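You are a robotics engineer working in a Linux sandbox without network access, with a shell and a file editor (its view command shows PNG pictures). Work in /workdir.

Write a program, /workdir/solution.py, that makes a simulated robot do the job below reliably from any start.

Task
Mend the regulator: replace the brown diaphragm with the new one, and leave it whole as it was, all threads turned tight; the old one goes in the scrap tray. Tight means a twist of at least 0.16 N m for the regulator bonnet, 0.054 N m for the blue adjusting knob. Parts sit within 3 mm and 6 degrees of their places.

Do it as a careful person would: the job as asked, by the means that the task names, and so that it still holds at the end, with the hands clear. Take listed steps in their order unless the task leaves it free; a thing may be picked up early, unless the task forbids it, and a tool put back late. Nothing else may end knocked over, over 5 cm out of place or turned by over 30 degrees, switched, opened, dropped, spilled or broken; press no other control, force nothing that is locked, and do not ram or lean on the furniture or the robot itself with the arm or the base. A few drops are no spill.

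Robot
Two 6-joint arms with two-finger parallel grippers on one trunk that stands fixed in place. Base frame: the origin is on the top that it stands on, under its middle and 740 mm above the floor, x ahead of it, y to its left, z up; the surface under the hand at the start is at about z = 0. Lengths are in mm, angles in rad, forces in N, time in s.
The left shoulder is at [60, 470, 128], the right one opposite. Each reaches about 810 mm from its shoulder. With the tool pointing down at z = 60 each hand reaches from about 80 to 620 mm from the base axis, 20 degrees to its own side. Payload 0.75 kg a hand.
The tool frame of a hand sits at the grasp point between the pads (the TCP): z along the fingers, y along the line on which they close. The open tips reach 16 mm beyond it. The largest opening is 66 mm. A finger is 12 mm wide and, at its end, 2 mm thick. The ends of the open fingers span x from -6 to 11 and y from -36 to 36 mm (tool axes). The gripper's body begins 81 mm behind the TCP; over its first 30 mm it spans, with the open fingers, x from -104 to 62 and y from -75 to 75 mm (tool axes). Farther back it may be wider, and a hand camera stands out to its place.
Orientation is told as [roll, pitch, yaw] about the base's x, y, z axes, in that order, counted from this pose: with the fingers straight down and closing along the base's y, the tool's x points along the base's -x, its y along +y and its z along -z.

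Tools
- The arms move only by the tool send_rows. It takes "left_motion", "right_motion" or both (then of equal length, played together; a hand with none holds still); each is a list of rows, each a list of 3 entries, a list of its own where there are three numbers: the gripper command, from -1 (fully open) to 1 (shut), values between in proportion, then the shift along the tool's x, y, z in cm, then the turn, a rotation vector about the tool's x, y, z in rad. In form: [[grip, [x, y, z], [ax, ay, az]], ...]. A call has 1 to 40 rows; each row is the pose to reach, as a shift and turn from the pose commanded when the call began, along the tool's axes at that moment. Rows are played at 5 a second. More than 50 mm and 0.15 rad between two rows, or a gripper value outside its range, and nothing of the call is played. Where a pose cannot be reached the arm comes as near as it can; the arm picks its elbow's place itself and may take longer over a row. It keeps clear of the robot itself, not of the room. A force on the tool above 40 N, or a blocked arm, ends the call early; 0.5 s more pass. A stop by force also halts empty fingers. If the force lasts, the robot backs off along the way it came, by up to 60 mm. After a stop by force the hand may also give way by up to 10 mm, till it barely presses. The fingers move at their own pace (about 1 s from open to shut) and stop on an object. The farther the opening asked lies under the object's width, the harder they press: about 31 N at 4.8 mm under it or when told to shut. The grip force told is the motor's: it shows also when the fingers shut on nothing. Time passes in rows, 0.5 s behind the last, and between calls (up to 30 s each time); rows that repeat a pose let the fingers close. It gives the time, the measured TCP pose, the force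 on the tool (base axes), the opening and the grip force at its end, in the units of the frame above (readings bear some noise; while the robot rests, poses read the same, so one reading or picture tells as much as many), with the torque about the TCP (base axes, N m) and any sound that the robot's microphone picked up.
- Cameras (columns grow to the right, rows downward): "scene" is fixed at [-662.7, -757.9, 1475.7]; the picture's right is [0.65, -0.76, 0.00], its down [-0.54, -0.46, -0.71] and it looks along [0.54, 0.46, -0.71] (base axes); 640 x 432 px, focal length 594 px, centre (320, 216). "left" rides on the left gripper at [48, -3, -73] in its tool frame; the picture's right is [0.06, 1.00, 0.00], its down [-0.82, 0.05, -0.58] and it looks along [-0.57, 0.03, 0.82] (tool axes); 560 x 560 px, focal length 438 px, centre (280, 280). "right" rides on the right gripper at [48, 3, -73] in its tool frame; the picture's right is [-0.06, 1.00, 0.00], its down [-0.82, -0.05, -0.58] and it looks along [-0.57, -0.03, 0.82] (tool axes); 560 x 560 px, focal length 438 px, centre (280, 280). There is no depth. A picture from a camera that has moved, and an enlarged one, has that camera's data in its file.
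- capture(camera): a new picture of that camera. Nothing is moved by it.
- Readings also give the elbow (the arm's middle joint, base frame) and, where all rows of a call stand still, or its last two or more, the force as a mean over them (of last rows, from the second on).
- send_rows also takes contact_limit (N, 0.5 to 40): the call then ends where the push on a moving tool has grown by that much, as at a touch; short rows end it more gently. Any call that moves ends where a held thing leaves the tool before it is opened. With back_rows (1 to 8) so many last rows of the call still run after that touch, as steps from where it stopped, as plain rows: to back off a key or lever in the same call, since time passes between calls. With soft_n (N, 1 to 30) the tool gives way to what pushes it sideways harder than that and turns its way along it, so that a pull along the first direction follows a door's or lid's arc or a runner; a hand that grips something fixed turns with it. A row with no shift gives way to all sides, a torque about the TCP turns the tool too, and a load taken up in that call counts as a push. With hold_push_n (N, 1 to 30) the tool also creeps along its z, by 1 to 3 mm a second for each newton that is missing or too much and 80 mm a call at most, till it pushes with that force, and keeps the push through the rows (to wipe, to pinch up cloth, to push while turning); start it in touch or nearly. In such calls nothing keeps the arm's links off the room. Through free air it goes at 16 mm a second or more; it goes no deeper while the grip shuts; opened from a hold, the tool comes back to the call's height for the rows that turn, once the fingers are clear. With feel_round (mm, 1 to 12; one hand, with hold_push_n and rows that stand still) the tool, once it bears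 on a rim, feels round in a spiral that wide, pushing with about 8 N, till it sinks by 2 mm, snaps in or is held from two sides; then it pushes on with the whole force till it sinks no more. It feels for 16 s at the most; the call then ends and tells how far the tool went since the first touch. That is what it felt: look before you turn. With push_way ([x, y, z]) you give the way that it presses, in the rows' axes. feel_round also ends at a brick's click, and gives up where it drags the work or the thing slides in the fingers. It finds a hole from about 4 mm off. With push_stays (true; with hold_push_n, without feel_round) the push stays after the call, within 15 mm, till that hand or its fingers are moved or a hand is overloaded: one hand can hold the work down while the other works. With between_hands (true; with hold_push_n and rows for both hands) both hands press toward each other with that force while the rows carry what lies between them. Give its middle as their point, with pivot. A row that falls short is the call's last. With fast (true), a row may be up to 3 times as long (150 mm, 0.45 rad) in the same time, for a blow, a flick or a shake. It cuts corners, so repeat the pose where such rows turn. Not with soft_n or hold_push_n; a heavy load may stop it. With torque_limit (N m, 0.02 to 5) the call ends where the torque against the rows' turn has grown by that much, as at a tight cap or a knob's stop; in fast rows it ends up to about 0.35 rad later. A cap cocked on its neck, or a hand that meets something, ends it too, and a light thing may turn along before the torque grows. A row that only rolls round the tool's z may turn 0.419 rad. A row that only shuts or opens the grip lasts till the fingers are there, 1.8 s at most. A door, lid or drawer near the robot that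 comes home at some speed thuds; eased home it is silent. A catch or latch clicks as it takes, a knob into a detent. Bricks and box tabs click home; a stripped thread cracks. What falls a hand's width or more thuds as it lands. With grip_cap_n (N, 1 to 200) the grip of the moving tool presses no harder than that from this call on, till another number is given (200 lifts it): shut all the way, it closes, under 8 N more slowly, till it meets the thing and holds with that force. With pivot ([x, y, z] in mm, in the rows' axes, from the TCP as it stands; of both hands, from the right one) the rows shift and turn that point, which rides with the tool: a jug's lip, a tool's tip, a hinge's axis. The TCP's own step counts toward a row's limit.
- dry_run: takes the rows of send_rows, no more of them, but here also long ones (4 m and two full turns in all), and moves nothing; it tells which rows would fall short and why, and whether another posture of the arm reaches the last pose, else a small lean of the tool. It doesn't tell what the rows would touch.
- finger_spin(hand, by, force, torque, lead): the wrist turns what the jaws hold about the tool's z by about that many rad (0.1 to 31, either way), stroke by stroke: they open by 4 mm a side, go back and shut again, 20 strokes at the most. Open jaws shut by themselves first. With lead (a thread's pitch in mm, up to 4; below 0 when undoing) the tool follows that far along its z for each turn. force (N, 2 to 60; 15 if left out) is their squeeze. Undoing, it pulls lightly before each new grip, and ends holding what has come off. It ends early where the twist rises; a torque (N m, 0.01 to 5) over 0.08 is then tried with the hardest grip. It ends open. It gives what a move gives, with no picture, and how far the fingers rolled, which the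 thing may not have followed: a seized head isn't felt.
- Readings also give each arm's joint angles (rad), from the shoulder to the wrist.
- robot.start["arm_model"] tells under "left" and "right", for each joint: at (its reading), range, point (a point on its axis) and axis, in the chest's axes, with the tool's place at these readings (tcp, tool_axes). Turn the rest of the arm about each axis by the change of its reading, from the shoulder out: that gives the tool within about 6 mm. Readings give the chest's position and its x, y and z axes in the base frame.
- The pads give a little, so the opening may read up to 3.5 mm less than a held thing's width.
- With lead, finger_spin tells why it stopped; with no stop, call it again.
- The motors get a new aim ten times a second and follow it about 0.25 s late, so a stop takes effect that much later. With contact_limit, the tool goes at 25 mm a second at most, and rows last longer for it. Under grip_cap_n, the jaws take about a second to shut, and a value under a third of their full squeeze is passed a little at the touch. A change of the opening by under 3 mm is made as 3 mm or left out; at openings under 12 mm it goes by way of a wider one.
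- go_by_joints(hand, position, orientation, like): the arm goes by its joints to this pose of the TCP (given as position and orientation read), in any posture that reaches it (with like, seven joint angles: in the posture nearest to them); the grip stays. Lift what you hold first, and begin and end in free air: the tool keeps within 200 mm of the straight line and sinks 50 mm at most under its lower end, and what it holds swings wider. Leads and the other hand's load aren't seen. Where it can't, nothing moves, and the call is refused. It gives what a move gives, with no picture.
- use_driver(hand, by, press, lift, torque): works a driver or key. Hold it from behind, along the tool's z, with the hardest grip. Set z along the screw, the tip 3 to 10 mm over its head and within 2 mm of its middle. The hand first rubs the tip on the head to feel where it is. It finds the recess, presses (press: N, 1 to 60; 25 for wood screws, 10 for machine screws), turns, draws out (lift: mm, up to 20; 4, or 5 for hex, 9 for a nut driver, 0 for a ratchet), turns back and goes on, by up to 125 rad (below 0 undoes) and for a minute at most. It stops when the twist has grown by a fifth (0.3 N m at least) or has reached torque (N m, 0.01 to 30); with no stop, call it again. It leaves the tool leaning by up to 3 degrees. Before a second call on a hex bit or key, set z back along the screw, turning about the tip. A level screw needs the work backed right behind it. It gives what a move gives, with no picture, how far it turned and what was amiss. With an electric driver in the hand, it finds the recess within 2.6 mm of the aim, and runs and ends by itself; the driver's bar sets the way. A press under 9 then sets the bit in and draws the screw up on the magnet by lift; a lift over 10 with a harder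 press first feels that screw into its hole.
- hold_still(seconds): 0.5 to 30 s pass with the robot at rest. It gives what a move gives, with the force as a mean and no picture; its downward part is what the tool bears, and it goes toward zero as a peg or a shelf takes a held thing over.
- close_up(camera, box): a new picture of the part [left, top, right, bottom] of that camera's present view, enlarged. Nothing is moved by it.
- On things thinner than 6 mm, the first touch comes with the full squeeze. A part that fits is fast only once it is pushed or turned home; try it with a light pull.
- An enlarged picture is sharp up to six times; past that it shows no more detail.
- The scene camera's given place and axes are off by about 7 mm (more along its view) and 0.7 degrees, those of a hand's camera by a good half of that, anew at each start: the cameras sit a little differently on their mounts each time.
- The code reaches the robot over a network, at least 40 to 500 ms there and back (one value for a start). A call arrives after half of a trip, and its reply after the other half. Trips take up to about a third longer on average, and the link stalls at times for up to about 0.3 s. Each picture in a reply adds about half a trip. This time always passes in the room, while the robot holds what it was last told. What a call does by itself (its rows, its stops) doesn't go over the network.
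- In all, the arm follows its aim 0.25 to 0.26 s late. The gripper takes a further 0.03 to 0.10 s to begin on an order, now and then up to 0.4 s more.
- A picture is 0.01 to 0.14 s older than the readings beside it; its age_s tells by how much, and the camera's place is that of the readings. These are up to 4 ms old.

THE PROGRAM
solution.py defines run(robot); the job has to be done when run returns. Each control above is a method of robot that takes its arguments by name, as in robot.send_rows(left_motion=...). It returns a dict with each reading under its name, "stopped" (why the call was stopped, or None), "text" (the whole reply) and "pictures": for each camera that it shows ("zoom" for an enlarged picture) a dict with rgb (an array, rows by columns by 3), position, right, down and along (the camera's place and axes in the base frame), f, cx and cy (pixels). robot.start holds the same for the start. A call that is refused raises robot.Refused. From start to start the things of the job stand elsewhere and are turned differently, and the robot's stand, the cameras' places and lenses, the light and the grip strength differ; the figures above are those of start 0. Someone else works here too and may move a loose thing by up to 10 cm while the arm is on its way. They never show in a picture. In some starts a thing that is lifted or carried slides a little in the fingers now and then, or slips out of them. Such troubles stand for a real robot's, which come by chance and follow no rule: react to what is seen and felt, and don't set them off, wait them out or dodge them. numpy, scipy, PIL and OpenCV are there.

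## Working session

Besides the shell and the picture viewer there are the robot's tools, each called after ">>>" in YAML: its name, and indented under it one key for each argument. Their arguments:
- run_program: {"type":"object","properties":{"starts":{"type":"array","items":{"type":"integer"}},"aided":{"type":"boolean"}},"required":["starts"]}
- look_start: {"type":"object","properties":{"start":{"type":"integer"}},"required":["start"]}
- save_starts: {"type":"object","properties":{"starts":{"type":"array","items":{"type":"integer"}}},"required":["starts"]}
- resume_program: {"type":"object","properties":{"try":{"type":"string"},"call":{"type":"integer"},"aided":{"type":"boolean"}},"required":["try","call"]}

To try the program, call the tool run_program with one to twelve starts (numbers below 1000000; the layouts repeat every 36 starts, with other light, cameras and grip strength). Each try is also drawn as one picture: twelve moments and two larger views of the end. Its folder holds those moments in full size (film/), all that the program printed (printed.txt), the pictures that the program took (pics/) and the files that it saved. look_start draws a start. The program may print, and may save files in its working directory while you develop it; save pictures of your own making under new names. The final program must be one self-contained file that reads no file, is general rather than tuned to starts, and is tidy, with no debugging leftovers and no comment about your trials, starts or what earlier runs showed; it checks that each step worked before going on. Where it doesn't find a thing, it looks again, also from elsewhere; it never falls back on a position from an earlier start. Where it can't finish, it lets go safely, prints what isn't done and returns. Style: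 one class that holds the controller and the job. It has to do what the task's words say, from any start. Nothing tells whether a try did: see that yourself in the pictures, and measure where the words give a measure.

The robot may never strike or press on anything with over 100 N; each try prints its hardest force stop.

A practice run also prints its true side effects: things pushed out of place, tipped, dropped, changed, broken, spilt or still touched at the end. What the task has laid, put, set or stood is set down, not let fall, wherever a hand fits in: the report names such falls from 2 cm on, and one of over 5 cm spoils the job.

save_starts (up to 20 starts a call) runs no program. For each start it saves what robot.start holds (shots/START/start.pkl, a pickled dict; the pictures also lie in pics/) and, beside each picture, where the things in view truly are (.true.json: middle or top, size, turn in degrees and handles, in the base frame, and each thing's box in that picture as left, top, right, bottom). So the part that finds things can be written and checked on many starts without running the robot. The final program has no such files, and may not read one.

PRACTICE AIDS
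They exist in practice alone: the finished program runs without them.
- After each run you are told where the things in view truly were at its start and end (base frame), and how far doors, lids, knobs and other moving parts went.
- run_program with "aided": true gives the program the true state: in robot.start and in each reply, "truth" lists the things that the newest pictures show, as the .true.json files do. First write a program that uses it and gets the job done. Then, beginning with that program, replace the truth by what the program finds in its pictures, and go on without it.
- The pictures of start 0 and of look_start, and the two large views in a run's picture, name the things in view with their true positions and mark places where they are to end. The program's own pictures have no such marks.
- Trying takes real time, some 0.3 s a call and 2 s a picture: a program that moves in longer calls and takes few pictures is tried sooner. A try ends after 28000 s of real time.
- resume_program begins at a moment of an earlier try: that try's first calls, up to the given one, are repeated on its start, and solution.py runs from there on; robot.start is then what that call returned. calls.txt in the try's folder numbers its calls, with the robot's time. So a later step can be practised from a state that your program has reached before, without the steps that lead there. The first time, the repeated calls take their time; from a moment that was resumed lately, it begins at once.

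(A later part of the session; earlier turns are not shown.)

```bash
cd /workdir && wc -l main.py && sed -n 1,420p main.py
```

```text
1362 main.py
"""Replace the diaphragm of a pressure regulator, working with the left hand.

Lengths are in mm and angles in rad. Poses are 4 x 4 matrices in the base frame; a part's
own frame has its origin in the middle of its foot and z along its axis.
"""
import itertools
from contextlib import suppress
from functools import partial
from types import SimpleNamespace as Record

import cv2
import numpy as np
from numpy.linalg import inv, norm
from scipy.ndimage import distance_transform_edt, map_coordinates, maximum_filter
from scipy.optimize import least_squares
from scipy.spatial.transform import Rotation

UP = np.array([0.0, 0.0, 1.0])
DOWN = np.diag([-1.0, 1.0, -1.0])
HANGING = np.diag([-1.0, 1.0, -1.0, 1.0])


# ---------------------------------------------------------------- geometry

def unit(vectors):
    return vectors / norm(vectors, axis=-1, keepdims=True)


def turn(vector):
    return cv2.Rodrigues(np.array(vector, float))[0]


def pose(position=(0, 0, 0), rotation=np.eye(3)):
    frame = np.eye(4)
    frame[:3, :3], frame[:3, 3] = rotation, position
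    return frame


def upright(position, yaw=0.0):
    return pose(position, turn(yaw * UP))


def leaning(position, yaw, lean, way):
    """An upright frame whose foot is then swung by an angle toward a bearing."""
    return pose(position, turn([lean * np.sin(way), -lean * np.cos(way), 0]) @ turn(yaw * UP))


def raised(frame, height):
    return pose(height * UP) @ frame


def apply(frame, points):
    return np.asarray(points, float) @ frame[:3, :3].T + frame[:3, 3]


def difference(goal, frame):
    """Shift and rotation vector that lead from a frame to a goal."""
    rotation = Rotation.from_matrix(goal[:3, :3] @ frame[:3, :3].T)
    return np.r_[goal[:3, 3] - frame[:3, 3], rotation.as_rotvec()]


def bearing(vector):
    return np.arctan2(vector[1], vector[0])


def tilt(frame):
    return np.arccos(min(1.0, abs(frame[2, 2])))


def apart(first, second):
    """Level distance between two poses."""
    return norm(first[:2, 3] - second[:2, 3])


def beside(points, cylinders):
    """Level distance from each point to each upright cylinder (x, y, radius, top)."""
    return norm(points[..., None, :2] - cylinders[:, :2], axis=-1) - cylinders[:, 2]


def clearance(points, cylinders):
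    return np.maximum(beside(points, cylinders), points[:, 2:] - cylinders[:, 3]).min()


def read_pose(reply, side='left'):
    rotation = Rotation.from_euler('xyz', reply[side + '_orientation']).as_matrix()
    return pose(reply[side + '_position'], rotation @ DOWN)


def camera_pose(picture):
    axes = np.c_[picture['right'], picture['down'], picture['along']]
    return pose(picture['position'], Rotation.from_matrix(axes).as_matrix())


# ---------------------------------------------------------------- what things look like
# An outline lists points on a thing's edges as seen from an eye: each with its tangent, the
# colour plane that is high on its left ('any' where either side may be the brighter), and by
# how much the real edge may stray.

CLOSE = 200  # from farther away, fine edges blur and are left out


def segment(start, end, count, plane, slack=0.0):
    points = np.linspace(start, end, count)
    tangents = np.tile(unit(points[-1] - points[0]), (count, 1))
    return points, tangents, [plane] * count, [slack] * count


def arc(radius, centre, middle, span, count, plane, sense=1, slack=0.0):
    angles = middle + span * (np.arange(count) * 2 + 1 - count) / count
    spokes = np.c_[np.cos(angles), np.sin(angles), np.zeros(count)]
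    return centre + radius * spokes, sense * np.cross(UP, spokes), [plane] * count, [slack] * count


def flanks(eye, radius, low, high, count, plane, slack=0.0):
    half = np.arccos(radius / max(radius, norm(eye[:2])))
    lines = []
    for side in (-1, 1):
        foot = turn((bearing(eye) + side * half) * UP) @ [radius, 0, 0]
        lines.append(segment(*(foot + low * UP, foot + high * UP)[::side], count, plane, slack))
    return lines


def join(edges):
    return [np.concatenate(column) for column in zip(*edges)]


def clear_of(edge, eye, discs, depth=1):
    """An edge less the points seen through level discs (x, y, z, radius), out to a depth."""
    rays, discs = edge[0] - eye, np.array(discs, float)
    along = (discs[:, 2] - eye[2]) / rays[:, 2:]
    miss = norm(eye[:2] + rays[:, None, :2] * along[..., None] - discs[:, :2], axis=2)
    covered = ((along > 0) & (along < depth) & (miss < discs[:, 3])).any(1)
    return [np.array(column)[~covered] for column in edge]


def hub_outline(eye, metal):
    """A diaphragm's plate and peg, which stay in sight when it lies in the regulator."""
    near, far = bearing(eye), bearing(-eye)
    plate = [arc(15.2, 2.2 * UP, near, 1.3, 24, metal),
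             clear_of(arc(15.4, 3.7 * UP, far, 1.7, 36, metal), eye, [(0, 0, 17, 7.4)])]
    details = [arc(17.25, 2.55 * UP, near, 1.4, 24, 'dark'),
               arc(7, 15.35 * UP, near, 0.7, 10, 'dark', -1, slack=0.15),
               arc(6.35, 18 * UP, near, np.pi, 20, 'any')]
    return join(plate + details if norm(eye) < CLOSE else plate)


def diaphragm_outline(eye, metal, rubber):
    return join([hub_outline(eye, metal),
                 arc(22, 0 * UP, bearing(eye), 1.55, 26, rubber, slack=0.25),
                 arc(22, 1.3 * UP, bearing(-eye), 1.55, 30, rubber)])


def spring_outline(eye):
    near = bearing(eye)
    coils = [arc(12.8, 2.85 * UP, near, 1.3, 20, 'green', slack=0.15),
             arc(13.2, 31.9 * UP, near, 1.2, 26, 'green', -1),
             *flanks(eye, 12.95, 6, 29, 10, 'green', 0.25)]
    button = [arc(13.25, 36.1 * UP, near, 2.0, 20, 'any'), arc(7.5, 46.1 * UP, near, np.pi, 24, 'any')]
    return join(coils + button if norm(eye) < CLOSE else coils)


def knob_outline(eye):
    near, far = bearing(eye), bearing(-eye)
    return join([arc(17.9, 100.1 * UP, far, 1.3, 40, 'blue'),
                 arc(17.9, 100.1 * UP, near, 1.5, 24, 'any'),
                 arc(19.6, 82 * UP, near, 1.1, 10, 'blue', slack=1.2),
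                 *flanks(eye, 20.3, 84, 95, 5, 'blue', 0.8)])


def bonnet_outline(eye):
    return join([knob_outline(eye),
                 arc(19.45, 61.45 * UP, bearing(eye), 1.2, 24, 'any'),
                 arc(16.92, 64.45 * UP, bearing(eye), 1.2, 24, 'any'),
                 arc(29.47, 2.4 * UP, bearing(eye), 1.1, 22, 'any')])


def gauge_outline(eye, centre=np.zeros(3)):
    return join([arc(22.1, centre, 0, np.pi, 36, 'white')])


def regulator_outline(eye):
    """The gauges' faces, the base plate and its lugs, less what the body hides."""
    edges = [gauge_outline(eye, centre) for centre in GAUGES]
    for side, (start, end, count, top, bevel) in itertools.product((-1, 1), PLATE):
        start, end = side * np.array([[*start, 0.0], [*end, 0.0]])
        out = np.cross(unit(end - start), UP)
        beyond = (eye - start) @ out
        wall = np.interp(beyond / eye[2], [0.1, 0.2], [0.4 * top, 0.7])
        shift = bevel * (unit(out * eye[2] - beyond * UP) - out)
        shift += UP * (wall + bevel if beyond > 0 else top - bevel)
        edges.append(segment(start + shift, end + shift, count, 'dark'))
    return clear_of(join(edges), eye, BODY)


def finger_corners(gap, side):
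    return FINGER * [1, side, 1] + [0, side * gap / 2, 0]


def finger_outline(eye, gap):
    edges = []
    for side, (first, count) in itertools.product((-1, 1), ((0, 20), (2, 10), (3, 24))):
        start, end = finger_corners(gap, side)[first:first + 2] - TIPS
        ends = (0.9 * start + 0.1 * end, 0.1 * start + 0.9 * end)
        edges.append(segment(*ends[::side], count, 'dark'))
    return join(edges)


# The regulator: gauge faces, plate edges (from, to, points, height, bevel), and its bulk as
# level discs (x, y, z, radius).
GAUGES = np.array([[62.07, -52.05, 51.5], [62.07, 52.05, 51.5]])
PLATE = [((40, -41), (40, 41), 24, 11.7, 1.5), ((36, 45), (16, 45), 8, 11.7, 1.5),
         ((-16, 45), (-36, 45), 8, 11.7, 1.5), ((12, 50), (12, 64), 6, 3.2, 0),
         ((-12, 64), (-12, 50), 6, 3.2, 0), ((9, 66.9), (-9, 66.9), 7, 3.2, 0)]
BODY = np.array(
    [(0, 0, z, 31 if z < 80 else 22.5) for z in range(15, 153, 8)]
    + [(0, y, z, 15 if -80 < y < -60 else 9) for y in range(-96, 52, 7) for z in (33, 40, 47)]
    + [(*gauge[:2] * share, 40, 7) for gauge in GAUGES for share in np.arange(0.35, 0.75, 0.06)]
    + [(*gauge[:2], z, 26) for gauge in GAUGES for z in (32, 40, 48)], float)

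# What the arm must keep clear of, as upright cylinders (x, y, radius, top): the opened
# regulator in its own frame, the leaflet leaning back from its foot, and the camera mast.
BULK = [(0, 0, 32, 62), (0, 0, 56, 12), (0, 45, 12, 50), (0, -45, 12, 50), (0, -66, 16, 55),
        (0, -78, 17, 55), (0, -97, 10, 50), *((*gauge[:2], 26, 53) for gauge in GAUGES)]
LEAFLET = [(x, y, 20, min(270, 1.9 * (x + 20)))
           for x in range(20, 171, 30) for y in range(-200, 201, 25)]
MAST = [(0, 0, 48, 45), (0, 0, 28, 900)]

# The loose parts. pinch: where the pads take hold; width: the jaws' gap there; seat: height of
# the foot in the regulator; proud: how much higher it may seem to sit; play: how well it has to
# be centred to pass its gates, the heights at which it could catch; drop: where it is let go;
# sink: how far it may slide down in the fingers; core: what shows when it is in the regulator.
RIM = 62
DIAPHRAGM = dict(radius=22, height=18, pinch=13, width=14, opening=34, squeeze=200, seat=57,
                 proud=1.5, play=0.5, gates=[RIM], drop=59.5, sink=3)
NEW = Record(name='new diaphragm', **DIAPHRAGM, core=partial(hub_outline, metal='brass'),
             outline=partial(diaphragm_outline, metal='brass', rubber='black'))
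OLD = Record(name='brown diaphragm', **DIAPHRAGM, core=partial(hub_outline, metal='pale'),
             outline=partial(diaphragm_outline, metal='pale', rubber='brown'))
SPRING = Record(name='spring', radius=13, height=46, pinch=14, width=26, opening=46, squeeze=18,
                seat=61, proud=2.5, play=0.7, gates=[75, RIM], drop=61, sink=8,
                core=spring_outline, outline=spring_outline)
BONNET = Record(name='bonnet', radius=30, height=100, pinch=43, width=39, opening=60, squeeze=200,
                seat=56, proud=2.5, play=0.6, gates=[110, 76, RIM], drop=56, sink=38,
                core=bonnet_outline, outline=bonnet_outline)
TRAY = Record(name='scrap tray', radius=70, height=30, floor=4)

# The threads, and the height of the bonnet's foot when it is tight. pinch is a height over the
# table; brake is the twist that ends a stroke, twist the reading to turn up to, and least the
# reading that still proves the thread tight.
PITCH, CLOSED = 1.5, 52
KNOB_THREAD = Record(name='knob', pinch=137, turns=2, brake=0.06, twist=0.2, least=0.14)
BONNET_THREAD = Record(name='bonnet', pinch=97, turns=3.4, brake=0.12, twist=0.28, least=0.23)

# The hand, in the tool frame: a finger's corners, the tips, the middle of the pads, points on
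# the outside of a shut finger and on the camera and body, and the camera's free line of sight.
FINGER = np.array([[13.5, 11.4, -10], [8.4, -0.4, 16], [6, 0, 16], [-2.1, -0.1, 16],
                   [-22.4, 5.6, -40]])
TIPS = np.array([0.0, 0.0, 16.0])
PADS = np.array([0.0, 0.0, 10.0])
FINGER_HULL = np.array([(-4, 2, 16), (9, 2, 16), (-12, 12, -10), (14, 12, -10), (-22, 22, -35),
                        (20, 22, -35), (-35, 0, -58), (-35, 30, -58), (25, 30, -58)])
HULL = np.array([(x, y, -58) for x in (45, 75) for y in (-23, 0, 23)]
                + [(x, y, -81) for x in (-104, -60, -20, 20, 62) for y in (-75, -35, 0, 35, 75)])
GAZE = unit(np.array([-0.37, 0.0, 0.93]))

# The arm: its moving joints, how far friction holds each behind its command, how far a step
# scatters, the room kept to the ends of the ranges, and what is added to that for a grasp.
JOINTS = [0, 1, 3, 4, 5, 6]
FRICTION = np.array([2.2, 11, 9, 3.8, 5, 2.5]) / 1000
SCATTER = np.array([1.4, 1.8, 1.8, 2.0, 2.4, 2.0]) / 1000
MARGIN = np.array([0.01, 0.1, 0.3, 0.1, 0.06, 0.1])
SPARE = np.array([0.02, 0.05, 0.12, 0.05, 0.03, 0.1])
WAIST_RANGE = (-1.1, 1.328)  # farther round, the arm meets its own stand
WRIST, REACH, LIMB_RADIUS = -200 * UP, 606, 50
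LEANS = np.arange(0, 0.8, 0.07)
UPRIGHT = 0.09  # the most that a part may lean in the fingers when it is fitted

# How far (mm) edges are sought in the successive rounds of fitting a part.
CLOSING_IN = [4, 2.5, 1.5, 0.8, 0.6]

# Survey stations (x, y, yaw) that between them show all the table the left hand can reach.
SAFE_HEIGHT = 300
STATIONS = [(210, 400, -1.57), (160, 280, -1.57), (200, 90, -1.57), (280, 0, -1.57),
            (170, 260, -2.7), (190, 270, 0), (190, 60, 0), (300, 170, 0), (230, 380, 0.8),
            (200, 600, 0.8)]
MAP_CORNER, MAP_CELL, MAP_SIZE = np.array([-150.0, -350.0, 0.0]), 2.0, (400, 560)


class RegulatorRepair:
    """Drives the left arm by sight and carries out the repair."""

    def __init__(self, robot):
        start = robot.start
        self.robot = robot
        self.model = start['arm_model']['left']
        self.chest = pose(start['chest position'], np.transpose(start['chest axes']))
        self.shoulder = apply(self.chest, self.model['point'][1])
        self.limits = np.array([WAIST_RANGE, *np.array(self.model['range'])[JOINTS[1:]]]).T
        self.offsets = np.zeros(6)
        self.sag, self.drag = np.array([0, -0.006, 0, 0, 0, 0]), FRICTION
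        self.aim = read_pose(start)
        self.grip = -1.0
        self.mount = self.read_mount = inv(self.aim) @ camera_pose(start['pictures']['left'])
        self.gain = np.ones(3, np.float32)
        self.table = np.zeros(MAP_SIZE[::-1])
        self.clutter = self.table < 0
        self.view = self.regulator = self.leaflet = self.closed_height = self.open_height = None
        self.places, self.blocked, self.bumps = {}, [], 0
        self.held = self.in_hand = self.grasped = None
        self.note(start)

    # ------------------------------------------------------------ kinematics

    def chain(self, joints):
        """The tool's pose at these joint angles, and its Jacobian."""
        frame, axes, points = self.chest, [], []
        for angle, index in zip(joints, JOINTS):
            axis, point = unit(np.array(self.model['axis'][index])), self.model['point'][index]
            axes.append(frame[:3, :3] @ axis)
            points.append(apply(frame, point))
            rotation = turn(axis * (angle - self.model['at'][index]))
            frame = frame @ pose(point - rotation @ point, rotation)
        u, _, v = np.linalg.svd(np.transpose(self.model['tool_axes']))
        tool = frame @ pose(self.model['tcp'], u @ v)
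        return tool, np.c_[np.cross(axes, tool[:3, 3] - points), axes].T

    def solve(self, goal, joints):
        """The joint angles, near these, that put the tool at the goal."""
        for _ in range(40):
            tool, jacobian = self.chain(joints)
            step = np.linalg.lstsq(jacobian, difference(goal, tool), rcond=None)[0]
            joints = joints + step / max(1.0, abs(step).max() / 0.3)
            if abs(step).max() < 1e-5:
                break
        return joints

    def posture(self, goal, margin=MARGIN):
        """True joint angles for a goal, or None where it is not comfortably in reach."""
        wrist = apply(goal, WRIST) - self.shoulder
        low, high = self.limits + self.offsets + [margin, -margin]
        waist = -bearing(wrist)
        if norm(wrist) > REACH or waist > high[0] + 0.02:
            return None
        roll = (waist + bearing(-goal[:3, 0]) + np.pi) % (2 * np.pi) - np.pi
        joints = self.solve(goal, np.array([waist, 0.0, 1.5, 0.0, 1.5, roll]))
        inside = (joints > low).all() and (joints < high).all()
        return joints if inside and norm(difference(goal, self.chain(joints)[0])) < 0.1 else None

    @property
    def tool(self):
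        return self.chain(self.joints + self.offsets)[0]

    def attitudes(self, point, yaw):
        """Tool poses at a point: straight down, then leaning more and more, outward or inward."""
        ways = bearing(point - self.shoulder) - np.array([0, 0.8, 1.6])
        return (leaning(point, yaw, lean, way) @ HANGING for lean in LEANS for way in ways)

    def stance(self, point, yaw):
        """The most upright pose in which the tool reaches a point, or None."""
        tools = self.attitudes(np.array(point, float), yaw)
        return next((tool for tool in tools if self.posture(tool) is not None), None)

    def admits(self, goal):
        """Whether the robot itself finds the way to a goal free of its own body."""
        path = np.linspace(self.joints, self.posture(goal) - self.offsets, 7)[1:]
        return 'fall short' not in self.robot.dry_run(left_motion=self.rows(self.steps(path)))['text']

    # ------------------------------------------------------------ motion

    def note(self, reply):
        self.reply = reply
        self.joints = self.solve(read_pose(reply), np.take(reply['left_joint angles'], JOINTS))

    def steps(self, commands):
        """The shifts and turns that lead from the commanded pose to these joint angles."""
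        steps = np.array([difference(inv(self.aim) @ self.chain(command)[0], np.eye(4))
                          for command in commands])
        for before, rotation in zip(steps[:, 3:], steps[1:, 3:]):
            if norm(rotation - before) > np.pi:
                rotation *= 1 - 2 * np.pi / norm(rotation)
        return steps

    def rows(self, steps):
        return [[self.grip, (step[:3] / 10).tolist(), step[3:].tolist()] for step in steps]

    def play(self, steps, **options):
        """Send steps to the arm; True if all were played."""
        self.note(self.robot.send_rows(left_motion=self.rows(steps), **options))
        self.aim = self.aim @ pose(steps[-1][:3], turn(steps[-1][3:]))
        if self.reply['stopped'] or 'as far as' in self.reply['text']:
            self.aim = read_pose(self.reply)
            self.bumps += 'force on the tool' in self.reply['text']
            return False
        return True

    def follow(self, path, moving, learning):
        """Lead the joints along a path, each command ahead by the lag that its joint will have."""
        origin = self.joints
        way = np.sign(np.diff(path, axis=0, prepend=[origin])) * moving
        commands = np.clip(path + self.sag + way * self.drag, *self.limits)
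        for first in range(0, len(commands), 24):
            if not self.play(self.steps(commands[first:first + 24])):
                if not self.reply['stopped']:
                    back = self.steps([origin])
                    self.play(back / max(1, norm(back[0, :3]) / 30, norm(back[0, 3:]) / 0.12))
                return False
        short = learning * np.clip(path[-1] - self.joints, -0.007, 0.007)
        self.sag = np.clip(self.sag + 0.7 * short, -0.018, 0.018)
        self.drag = np.clip(self.drag + 0.3 * short * way[-1], 0.4 * FRICTION, 1.8 * FRICTION)
        return True

    def move(self, goal, pace=25.0):
        """Take the tool to a goal on a straight line, easing in and out."""
        start, here = self.joints + self.offsets, self.tool[:3, 3]
        end = None if goal is None else self.posture(goal)
        if end is None:
            return False
        change = end - start
        swing = abs(change[[0, 3, 5]]).sum() + abs(change[1] + change[2] + change[4])
        count = int(1.6 * max(norm(goal[:3, 3] - here) / pace, swing / 0.1)) + 2
```

```bash
cd /workdir && sed -n 420,900p main.py
```

```text
        count = int(1.6 * max(norm(goal[:3, 3] - here) / pace, swing / 0.1)) + 2
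        path = []
        for share in (1 - np.cos(np.linspace(0, np.pi, count + 1)[1:])) / 2:
            joints = start + share * change
            waypoint = pose(here + share * (goal[:3, 3] - here), self.chain(joints)[0][:3, :3])
            path.append(self.solve(waypoint, joints) - self.offsets)
        return self.follow(np.array(path), abs(change) > 0.001, 0.6)

    def nudge(self, joints, moving, learning=0.0, pace=0.012):
        count = int(abs(joints - self.joints).max() / pace) + 1
        return self.follow(np.linspace(self.joints, joints, count + 1)[1:], moving, learning)

    def relax(self):
        """Command the arm to where it stands, so that it no longer presses."""
        self.nudge(self.joints, False)

    def settle(self, goal, across, along, point=PADS, tries=10):
        """Bring a point of the tool to where the goal has it, within these tolerances.

        Every joint that moves adds some scatter, so each step uses as few as will do.
        """
        def worst(error):
            return max(norm(error[:2]), abs(error[2]), norm(error[3:5]), abs(error[5]))

        weights = 1 / np.array([across, across, along, 0.03, 0.03, 0.08])
        stuck, distances = np.zeros(6), [0.0]
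        for remaining in range(tries, -1, -1):
            tool, jacobian = self.chain(self.joints + self.offsets)
            jacobian[:3] += np.cross(jacobian[3:].T, tool[:3, :3] @ point).T
            jacobian *= weights[:, None]
            error = difference(goal @ pose(point), tool @ pose(point)) * weights
            if worst(error) < 1:
                return True
            distances.append(norm(error[:3] / weights[:3]))
            if not remaining or distances[-1] > 25 or min(distances[-3:]) > 3:
                return False
            options = []
            for chosen in list(itertools.product((False, True), repeat=6))[1:]:
                chosen, change = np.array(chosen), np.zeros(6)
                change[chosen] = np.linalg.lstsq(jacobian[:, chosen], error, rcond=None)[0]
                left = jacobian @ change - error
                scatter = (jacobian ** 2).sum(0) @ (SCATTER ** 2 * chosen + (0.05 * change) ** 2)
                if worst(left) < 0.85:
                    options.append((2 * left @ left + scatter + 0.05 * chosen.sum(), change))
            change, before = min(options, key=lambda option: option[0])[1], self.joints
            boost = np.where(stuck * change > 0, 0.6 * stuck * SCATTER, 0)
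            if not self.nudge(before + change + boost, change != 0, 0.3):
                return False
            idle = (self.joints - before) * np.sign(change) < 0.4 * abs(change)
            stuck = idle * (np.sign(change) + stuck * (stuck * change > 0))

    def swing(self, rise, joints, point):
        """The turn of the shoulder alone that lifts a point of the tool by this much."""
        tool, jacobian = self.chain(joints)
        lever = jacobian[:3, 1] + np.cross(jacobian[3:, 1], tool[:3, :3] @ point)
        return np.eye(6)[1] * rise / lever[2]

    def creep(self, height, point):
        """Lower a point of the tool by the shoulder alone; False if something bears it up."""
        start, stalls = self.joints, 0
        for _ in range(10):
            before = apply(self.tool, point)[2]
            if before < height + 0.4:
                return True
            depth = min(3.0, before - height + 0.3)
            change = self.swing(-depth - 1.5 * stalls, self.joints + self.offsets, point)
            moved = self.nudge(np.where(change, self.joints + change, start), change != 0, pace=0.005)
            stalls = stalls + 1 if before - apply(self.tool, point)[2] < 0.25 * depth else 0
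            if not moved or stalls > 2:
                break
        return False

    def roll(self, angle, pace=0.4, advance=0.0, **options):
        """Roll the tool about its axis, clockwise from above, and advance along it."""
        shares = np.linspace(0, 1, int(np.ceil(abs(angle) / pace)) + 1)[1:]
        return self.play(np.outer(shares, [0, 0, advance, 0, 0, angle]), **options)

    def open(self, width):
        self.grip = max(-1.0, 1 - width / 33)
        self.held = self.in_hand = None
        self.play(np.zeros((1, 6)))

    def shut(self, squeeze):
        self.grip = 1.0
        self.play(np.zeros((2, 6)), grip_cap_n=squeeze)

    def gripping(self, width):
        return abs(self.reply['left_finger_gap'] - width) < 4

    def clear_right_hand(self):
        """Send the right hand to its own side if it stands over the left hand's table."""
        for _ in range(3):
            tool = read_pose(self.reply, 'right')
            if tool[1, 3] < -350:
                return
            aside = [min(tool[0, 3], 280), -self.shoulder[1], max(tool[2, 3], SAFE_HEIGHT - 20)]
            path = apply(inv(tool), np.linspace(tool[:3, 3], aside, 25)[1:])
            rows = [[-1, (point / 10).tolist(), [0, 0, 0]] for point in path]
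            self.note(self.robot.send_rows(right_motion=rows))

    # ------------------------------------------------------------ keeping clear

    def obstacles(self, ignore=()):
        """The known things on the table as upright cylinders (x, y, radius, top)."""
        found = [(*apply(self.regulator, [x, y, 0])[:2], *size) for x, y, *size in BULK]
        if self.leaflet is not None:
            found += [(*apply(self.leaflet, [x, y, 0])[:2], *size) for x, y, *size in LEAFLET]
        for part in (NEW, OLD, SPRING, BONNET, TRAY):
            if part.name in self.places and part not in (*ignore, self.held):
                x, y, z = self.places[part.name][:3, 3]
                found.append((x, y, part.radius, z + part.height))
        return np.array(found)

    @staticmethod
    def hull(gap):
        """Points on the outside of the hand, in the tool frame."""
        finger = FINGER_HULL + [0, gap / 2, 0]
        return np.r_[HULL, finger, finger * [1, -1, 1]]

    def limbs(self, tool):
        """Points along the middle of the forearm and the wrist."""
        wrist = apply(tool, WRIST)
        span = wrist - self.shoulder
        bend = np.sqrt(max(0, REACH ** 2 - span @ span)) * unit(np.cross(np.cross(span, UP), span))
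        return np.r_[np.linspace(self.shoulder + (span + bend) / 2, wrist, 8), apply(tool, [0.65 * WRIST])]

    def crowding(self, tool, gap, things):
        """A cost for the hand opening here: near known things or the robot, or over clutter."""
        points = apply(tool, self.hull(gap))
        body = points[:len(HULL)]
        room = min(clearance(points, np.r_[things, MAST, [(*self.shoulder[:2], 90, 400)]]),
                   clearance(self.limbs(tool), things) - LIMB_RADIUS, body[:, 2].min() - 10)
        over = self.mapped(self.clutter, body) * np.where(body[:, 2] < 60, 3, 0.5)
        return max(0, 4.5 - room / 5) ** 3 + over.sum()

    def travel(self, goal):
        """Go up, across and down to a goal, no higher than it takes to clear what is between."""
        end = self.posture(goal)
        if end is None:
            return False
        here, hull = self.tool, self.hull(self.reply['left_finger_gap'])
        if self.held:
            foot = arc(self.held.radius, -self.held.sink * UP, 0, np.pi, 8, None)[0]
            hull = np.r_[hull, apply(self.in_hand, foot)]
        things = self.obstacles()
        height = 0.0
        for position, joints in zip(np.linspace(here[:3, 3], goal[:3, 3], 30),
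                                    np.linspace(self.joints + self.offsets, end, 30)):
            points = apply(pose(position * [1, 1, 0], self.chain(joints)[0][:3, :3]), hull)
            floor = np.where(beside(points, things) < 20, things[:, 3], 15).max(1)
            height = max(height, (floor + 10 + 30 * self.bumps - points[:, 2]).max())
        pace = 18.0 if self.held else 28.0
        for corner in (here, goal):
            if corner[2, 3] < height - 3:
                over = raised(corner, height - corner[2, 3])
                if self.posture(over) is None:
                    over = self.stance(over[:3, 3], bearing(-corner[:3, 0]))
                if not self.move(over, pace):
                    return False
        return self.move(goal, pace)

    # ------------------------------------------------------------ pictures

    def look(self):
        picture = self.robot.capture(camera='left')['pictures']['left']
        joints = self.solve(camera_pose(picture) @ inv(self.read_mount), self.joints)
        self.view = Record(rgb=picture['rgb'], joints=joints, gap=self.reply['left_finger_gap'],
                           focal=picture['f'], centre=np.array([picture['cx'], picture['cy']]) - 0.5)
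        return self.develop(self.view)

    def develop(self, view):
        """Give a view its camera pose and its colour planes, blank where the fingers are."""
        view.tool = self.chain(view.joints + self.offsets)[0]
        view.camera = view.tool @ self.mount
        image = view.rgb.astype(np.float32) / self.gain
        red, green, blue = np.moveaxis(image, 2, 0) / (cv2.blur(image.mean(2), (41, 41)) + 30)
        warmth, rust = red - blue, 3 * red - 4.65 * green + 1.65 * blue
        view.planes = dict(
            any=0.4 * (red + green + blue), dark=-0.6 * (red + green), white=blue, blue=-warmth, green=2 * green - red - blue,
            black=-0.6 * (red + green) - 1.5 * warmth, brown=rust, pale=-rust,
            brass=2 * np.minimum(warmth, 0.3) + 0.3 * red,
            yellow=(green - blue) / (red + green + blue + 0.1))
        fingers = np.zeros(red.shape, np.uint8)
        for side in (-1, 1):
            edge = self.project(view, apply(view.tool, finger_corners(view.gap, side)))
            edge[[0, 4]] = edge[[1, 3]] + 3000 * unit(edge[[0, 4]] - edge[[1, 3]])
            cv2.fillPoly(fingers, [np.int32(edge)], 1)
        view.free = 1 - cv2.dilate(fingers, np.ones((9, 9), np.uint8))
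        return view

    @staticmethod
    def project(view, points):
        local = apply(inv(view.camera), points)
        return local[..., :2] / local[..., 2:] * view.focal + view.centre

    @staticmethod
    def flatten(view, image, corner, cell, size):
        """An image resampled on a level grid that begins at a corner; zero outside the picture."""
        lens = np.array([[view.focal, 0, view.centre[0]], [0, view.focal, view.centre[1]], [0, 0, 1]])
        grid = np.array([[cell, 0, corner[0]], [0, cell, corner[1]], [0, 0, corner[2]], [0, 0, 1]])
        return cv2.warpPerspective(image, lens @ inv(view.camera)[:3] @ grid, size,
                                   flags=cv2.INTER_LINEAR | cv2.WARP_INVERSE_MAP)

    def scan(self, view, outline, centre, half):
        """The place near a centre where an upright outline matches best, and how well (0 to 1)."""
        eye = view.camera[:3, 3] - centre
        edges = outline(eye)
        points, tangents, planes, _ = (column[edges[2] != 'any'] for column in edges)
        inward = 2.2 * unit(np.cross(eye - points, tangents))
        corner, size = centre - [half, half, 0], (int(2 * half / 1.5) + 1,) * 2
        score = 0
        for point, shift, plane in zip(points[::2] + corner, inward[::2], planes[::2]):
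            inner, outer = (self.flatten(view, view.planes[plane], point + side * shift, 1.5, size)
                            for side in (1, -1))
            free = self.flatten(view, view.free, point, 1.5, size)
            score = score + np.clip((inner - outer) / 0.2, -0.5, 1) * free
        row, column = np.unravel_index(score.argmax(), score.shape)
        return corner + 1.5 * np.array([column, row, 0]), score.max() / len(points[::2])

    def candidates(self, view, outline, centre, reach):
        """Likely places of an outline within reach of a centre, the likeliest first."""
        tiles = np.arange(-round(reach / 100 - 0.01), round(reach / 100 - 0.01) + 1) * 100.0
        found = []
        for x, y in itertools.product(tiles, tiles):
            local = apply(inv(view.camera), centre + [x, y, 0])
            if norm(local[:2]) < local[2] + 60 and local[2] > 60:
                found.append(self.scan(view, outline, centre + [x, y, 0], min(reach, 50)))
        return [place for place, score in sorted(found, key=lambda hit: -hit[1]) if score > 0.35]

    def edges(self, view, frame, outline, reach):
        """Seek each edge point across its edge: whether found, where, and the edge's normal."""
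        points, tangents, planes, _ = outline
        pixels = self.project(view, apply(frame, points))
        along = unit(self.project(view, apply(frame, points + 0.1 * tangents)) - pixels)
        normals = np.c_[-along[:, 1], along[:, 0]]
        offsets = np.arange(-reach - 1, reach + 1.01, 0.5)
        profiles = np.zeros((len(points), len(offsets)))
        for plane, slide in itertools.product(set(planes), (-1, 0, 1)):
            own = planes == plane
            at = (pixels + slide * along)[own, None] + normals[own, None] * offsets[:, None]
            profiles[own] += map_coordinates(view.planes[plane], np.moveaxis(at, 2, 0)[::-1],
                                             order=1, mode='nearest') / 3
        slopes = profiles[:, :-4] - profiles[:, 4:]
        slopes[planes == 'any'] = abs(slopes[planes == 'any'])
        best = np.clip(slopes.argmax(1), 1, slopes.shape[1] - 2)
        before, peak, after = (slopes[np.arange(len(best)), best + step] for step in (-1, 0, 1))
        fraction = np.clip((before - after) / (2 * (before - 2 * peak + after) - 1e-9), -1, 1)
        found = (peak > 0.06) & (peak >= before) & (peak >= after)
        return found, pixels + normals * (offsets[best + 2] + fraction / 2)[:, None], normals

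    def fit(self, view, shape, guess, spread, reaches, pivot=np.eye(4), masked=True):
        """Refine a pose until the outline lies on the picture's edges.

        spread tells how far the guess may be off, along and about its own axes through the
        pivot. The result holds the pose and the number and share of points that met an edge.
        """
        frame, prior = guess, 1 / np.square(spread)
        for reach in reaches:
            eye = apply(inv(frame), view.camera[:3, 3])
            outline, scale = shape(eye), view.focal / norm(eye)
            pixels = self.project(view, apply(frame, outline[0]))
            seen = ((pixels > 3) & (pixels < np.array(view.free.shape[::-1]) - 4)).all(1)
            if masked:
                seen[seen] = view.free[tuple(pixels[seen].astype(int).T[::-1])]
            if seen.sum() < 15:
                return Record(pose=guess, hits=0, share=0.0)
            outline = [column[seen] for column in outline]
            points, slack = outline[0], outline[3] * scale
            found, targets, normals = self.edges(
                view, frame, outline, max(2, round(reach * scale + slack.max())))
            for _ in range(4):
                relative = inv(view.camera) @ frame
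                local = apply(relative, points)
                misses = ((self.project(view, apply(frame, points)) - targets) * normals).sum(1)
                slopes = np.c_[normals, -(normals * local[:, :2]).sum(1) / local[:, 2]]
                slopes = slopes * view.focal / local[:, 2:] @ relative[:3, :3]
                jacobian = np.c_[slopes, np.cross(points - pivot[:3, 3], slopes)]
                weights = found / (max(0.4, reach * scale / 6) ** 2 + slack ** 2 + misses ** 2) / 4
                strayed = difference(inv(guess @ pivot) @ frame @ pivot, np.eye(4))
                step = -np.linalg.solve(jacobian.T @ (jacobian * weights[:, None]) + np.diag(prior),
                                        jacobian.T @ (weights * misses) + prior * strayed)
                frame = frame @ pivot @ pose(step[:3], turn(step[3:])) @ inv(pivot)
        good = found & (abs(misses) < max(1.0, 0.4 * scale) + 1.5 * slack)
        return Record(pose=frame, hits=good.sum(), share=good.mean())

    def chart(self, view):
        """Add this view's votes to the table's map: above 0 is bare, below 0 is cluttered."""
        shade = cv2.GaussianBlur(view.planes['dark'], (0, 0), 1.2)
        slope = np.hypot(cv2.Sobel(shade, -1, 1, 0), cv2.Sobel(shade, -1, 0, 1)) / 8
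        busy = (slope > 0.035) | (abs(view.planes['blue']) > 0.25) | (view.planes['green'] > 0.2)
        marks = np.where(cv2.dilate(np.uint8(busy), np.ones((5, 5), np.uint8)), -1, 1)
        marks = np.float32(marks * cv2.erode(view.free, np.ones((15, 15), np.uint8)))
        flat = self.flatten(view, marks, MAP_CORNER, MAP_CELL, MAP_SIZE)
        local = apply(inv(view.camera), self.cells())
        update = (abs(flat) > 0.9) & (local[..., 2] > 0.8 * norm(local, axis=2) - 20)
        update &= norm(local, axis=2) < 1.5 * view.camera[2, 3]
        self.table[update] += np.where(flat[update] > 0, 1, -1.6)
        self.clutter = maximum_filter(self.table < 0, 15)

    @staticmethod
    def cells():
        columns, rows = np.meshgrid(*map(np.arange, MAP_SIZE))
        return MAP_CORNER + MAP_CELL * np.stack([columns, rows, 0 * rows], 2)

    @staticmethod
    def mapped(chart, points):
        """A map's values at these points."""
        cells = (points[..., :2] - MAP_CORNER[:2]) / MAP_CELL
        return map_coordinates(chart, np.moveaxis(cells, -1, 0)[::-1], order=0)

    def find_leaflet(self):
        """The leaflet's foot, if any: a long straight edge of clutter behind the regulator."""
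        grid = np.moveaxis(np.mgrid[50:400:2.0, -500:501:10.0, 0:1], 0, -1)[:, :, 0]
        longest = 18
        for yaw in np.arange(-0.7, 0.7, 0.015):
            points = apply(self.regulator @ upright([0, 0, 0], yaw), grid)
            marks = np.sign(self.mapped(self.table, points))
            edge = 1.0 * ((marks[:-4] > 0) & (marks[4:] < 0)) - (marks[4:] > 0)
            length = cv2.boxFilter(edge, -1, (43, 1), normalize=False, borderType=cv2.BORDER_CONSTANT)
            if length.max() > longest:
                longest = length.max()
                foot = points[4:].reshape(-1, 3)[length.argmax()]
                self.leaflet = upright(foot, bearing(self.regulator[:3, 0]) + yaw)

    def vantage(self, target, distance, yaw):
        """A tool pose from which the camera sees a target, clear of the fingers."""
        for tool in self.attitudes(target, yaw):
            tool[:3, 3] -= tool[:3, :3] @ (self.mount[:3, 3] + distance * GAZE)
            tool[2, 3] = max(tool[2, 3], SAFE_HEIGHT - 20)
            if self.posture(tool) is not None:
                return tool
        return None

    def survey(self, near=None):
        """Views from the survey stations, beginning with those closest to a place."""
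        stations = STATIONS if near is None else sorted(STATIONS, key=lambda station: norm(
            apply(upright([*station[:2], 0], station[2]), [90, 0, 0])[:2] - near[:2, 3]))
        for x, y, yaw in stations:
            self.ascend(SAFE_HEIGHT - 40)
            if self.move(self.stance([x, y, SAFE_HEIGHT], yaw)):
                yield self.look()

    def ascend(self, height):
        tool = self.tool
        if tool[2, 3] < height:
            self.move(self.stance([*tool[:2, 3], height], bearing(-tool[:3, 0])))

    @staticmethod
    def underfoot(view, height=0.0):
        """The point at this height that the camera's gaze falls on."""
        gaze = view.tool[:3, :3] @ GAZE
        return view.camera[:3, 3] + gaze * (height - view.camera[2, 3]) / gaze[2]

    # ------------------------------------------------------------ the regulator

    def spot_regulator(self, view):
        """The regulator's pose in a view, known by its gauges, knob and plate, or None."""
        guesses = [] if self.regulator is None else [self.regulator]
        centre, reach = self.underfoot(view, GAUGES[0, 2]), 120 if guesses else 220
        faces = self.candidates(view, gauge_outline, centre, reach)[:5]
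        knobs = self.candidates(view, knob_outline, centre, reach)[:2]
        for knob, face, gauge in itertools.product(knobs, faces, GAUGES):
            if abs(norm(face - knob) - norm(gauge[:2])) < 14:
                guesses.append(upright(face, bearing(face - knob) - bearing(gauge)) @ pose(-gauge))
        for first, second in itertools.permutations(faces, 2):
            if abs(norm(second - first) - norm(GAUGES[1] - GAUGES[0])) < 10:
                between = upright((first + second) / 2, bearing(second - first) - np.pi / 2)
                guesses.append(between @ pose(-GAUGES.mean(0)))
        fits = [self.fit(view, regulator_outline, guess, [15, 15, 15, 0.06, 0.06, 0.06],
                         [7, 5, 3, 2, 1]) for guess in guesses]
        fits = [fit for fit in fits if fit.share > 0.72 and fit.hits > 60]
        return max(fits, key=lambda fit: fit.hits).pose if fits else None

    def find_regulator(self):
        for view in itertools.chain(self.survey(), self.survey()):
            middle = np.median(view.rgb[:180].reshape(-1, 3), axis=0)
            self.gain = np.float32(middle / middle.mean())
            found = self.spot_regulator(self.develop(view))
            if found is not None:
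                self.regulator = upright([*found[:2, 3], 0], bearing(found[:3, 0]))
                return
        raise RuntimeError('the regulator was not found')

    def calibrate(self):
        """Learn the joints' offsets and the camera's mount from views round the regulator."""
        views, sights = [], []
        rolls = (0.6, 1.5, 2.3, 1.1, 0.0, -0.8, -1.6, -2.4, -1.9, -1.1, -0.4, 0.4)
        leans = itertools.cycle(((0, 0), (0.2, 0), (0, 0.2), (-0.2, 0), (0, -0.2)))
        for roll, lean in zip(rolls * 2, leans):
            target = apply(self.regulator, [25, 0, 40])
            rotation = turn([*lean, 0]) @ turn((roll + bearing(target - self.shoulder)) * UP) @ DOWN
            tool = pose(target - rotation @ (self.mount[:3, 3] + 290 * GAZE), rotation)
            if not self.move(raised(tool, max(0.0, 220 - tool[2, 3]))):
                continue
            views.append(self.look())
            found = self.spot_regulator(views[-1])
            if found is not None:
                sights.append((views[-1].joints, inv(views[-1].camera) @ found))
                self.adjust(sights, None)
            if len(sights) == len(rolls):
                break
        if len(sights) < 6:
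            raise RuntimeError('the regulator could not be seen well enough')
        self.adjust(sights, self.find_fingertips(views))
        for view in views:
            self.chart(self.develop(view))

    def find_fingertips(self, views):
        """The point between the fingertips in the camera's frame, from the views' mean picture."""
        view = self.develop(Record(**{**vars(views[0]), 'rgb': np.mean([v.rgb for v in views], 0)}))
        fit = self.fit(view, partial(finger_outline, gap=view.gap), view.tool @ pose(TIPS),
                       [5, 5, 5, 0.005, 0.005, 0.005], [9, 6, 3, 1.5, 0.7, 0.4], masked=False)
        return apply(inv(view.camera), fit.pose[:3, 3]) if fit.share > 0.7 else None

    def adjust(self, sights, fingertips):
        """Fit offsets, mount and the regulator's place to all sightings."""
        def unpack(x):
            mount = pose(self.read_mount[:3, 3] + x[6:9], turn(x[9:12]) @ self.read_mount[:3, :3])
            return x[:6], mount, upright(x[12:15], x[15])

        def misses(x):
            offsets, mount, regulator = unpack(x)
            terms = [difference(self.chain(joints + offsets)[0] @ mount @ seen, regulator)
                     / [0.5, 0.5, 0.5, 0.003, 0.003, 0.003] for joints, seen in sights]
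            if fingertips is not None:
                terms.append((apply(mount, fingertips) - TIPS) / 0.3)
            expected = np.repeat([0.012, 0.05, 4, 0.006], 3)
            return np.r_[np.concatenate(terms), x[:12] / expected, x[14]]

        best = np.r_[self.offsets, difference(self.mount, self.read_mount),
                     self.regulator[:3, 3], bearing(self.regulator[:3, 0])]
        scale = np.r_[np.repeat([0.01, 0.01, 1, 0.01, 1], 3), 0.01]
        for loss in ('soft_l1', 'cauchy'):
            best = least_squares(misses, best, x_scale=scale, loss=loss, f_scale=2, max_nfev=20).x
        self.offsets, self.mount, self.regulator = unpack(best)

    def site(self, view):
        """The regulator's pose as this close view shows it, free of the arm's own small errors."""
        fit = self.fit(view, regulator_outline, self.regulator, [1.5, 1.5, 1, 0.002, 0.002, 0.006],
                       [3, 1.5, 0.8, 0.6])
        return fit.pose if fit.hits > 20 and fit.share > 0.6 else self.regulator

    def mounted(self, place):
        return apart(place, self.regulator) < 20 and place[2, 3] > 40

    def seated(self, part, place):
        """Whether a pose, taken from the last view, is the part's own in the regulator."""
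        place = inv(self.site(self.view)) @ place
        level = -2.5 < place[2, 3] - part.seat < part.proud and tilt(place) < 0.06
        return level and norm(place[:2, 3]) < 2

    def binned(self, place):
        return apart(place, self.places[TRAY.name]) < 40 and place[2, 3] < 20

    # ------------------------------------------------------------ finding parts

    def detect(self, view, part, near, reach):
        """A part's pose in a view, within reach of a place, or None."""
        if part is TRAY:
            return self.detect_tray(view, near[:3, 3], reach)
        if self.mounted(near):
            seat = raised(self.site(view), part.seat)
            fit = self.fit(view, part.core, seat, [1, 1, 1, 0.05, 0.05, 0.001], CLOSING_IN[1:])
            if fit.share > 0.55 and fit.hits > 35:
                level = upright([*fit.pose[:2, 3], seat[2, 3]])
                return level if self.seated(part, fit.pose) else fit.pose
        guesses = itertools.chain([near] * (reach < 100), (
            pose(place) for centre in (near[:3, 3], near[:3, 3] * [1, 1, 0])
            for place in self.candidates(view, part.outline, centre, reach)[:3]))
        for guess in guesses:
            shape = part.core if self.mounted(guess) else self.unhidden(part.outline, guess)
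            fit = self.fit(view, shape, guess, [4, 4, 2.5, 0.08, 0.08, 0.001], CLOSING_IN)
            if fit.share > 0.55 and fit.hits > 35 and not self.mistaken(view, part, fit.pose):
                return fit.pose
        return None

    def unhidden(self, outline, place):
        """The outline of a thing at a place, less what the regulator hides of it."""
        body = np.c_[apply(inv(place) @ self.regulator, BODY[:, :3]), BODY[:, 3]]
        return lambda eye: clear_of(outline(eye), eye, body)
```

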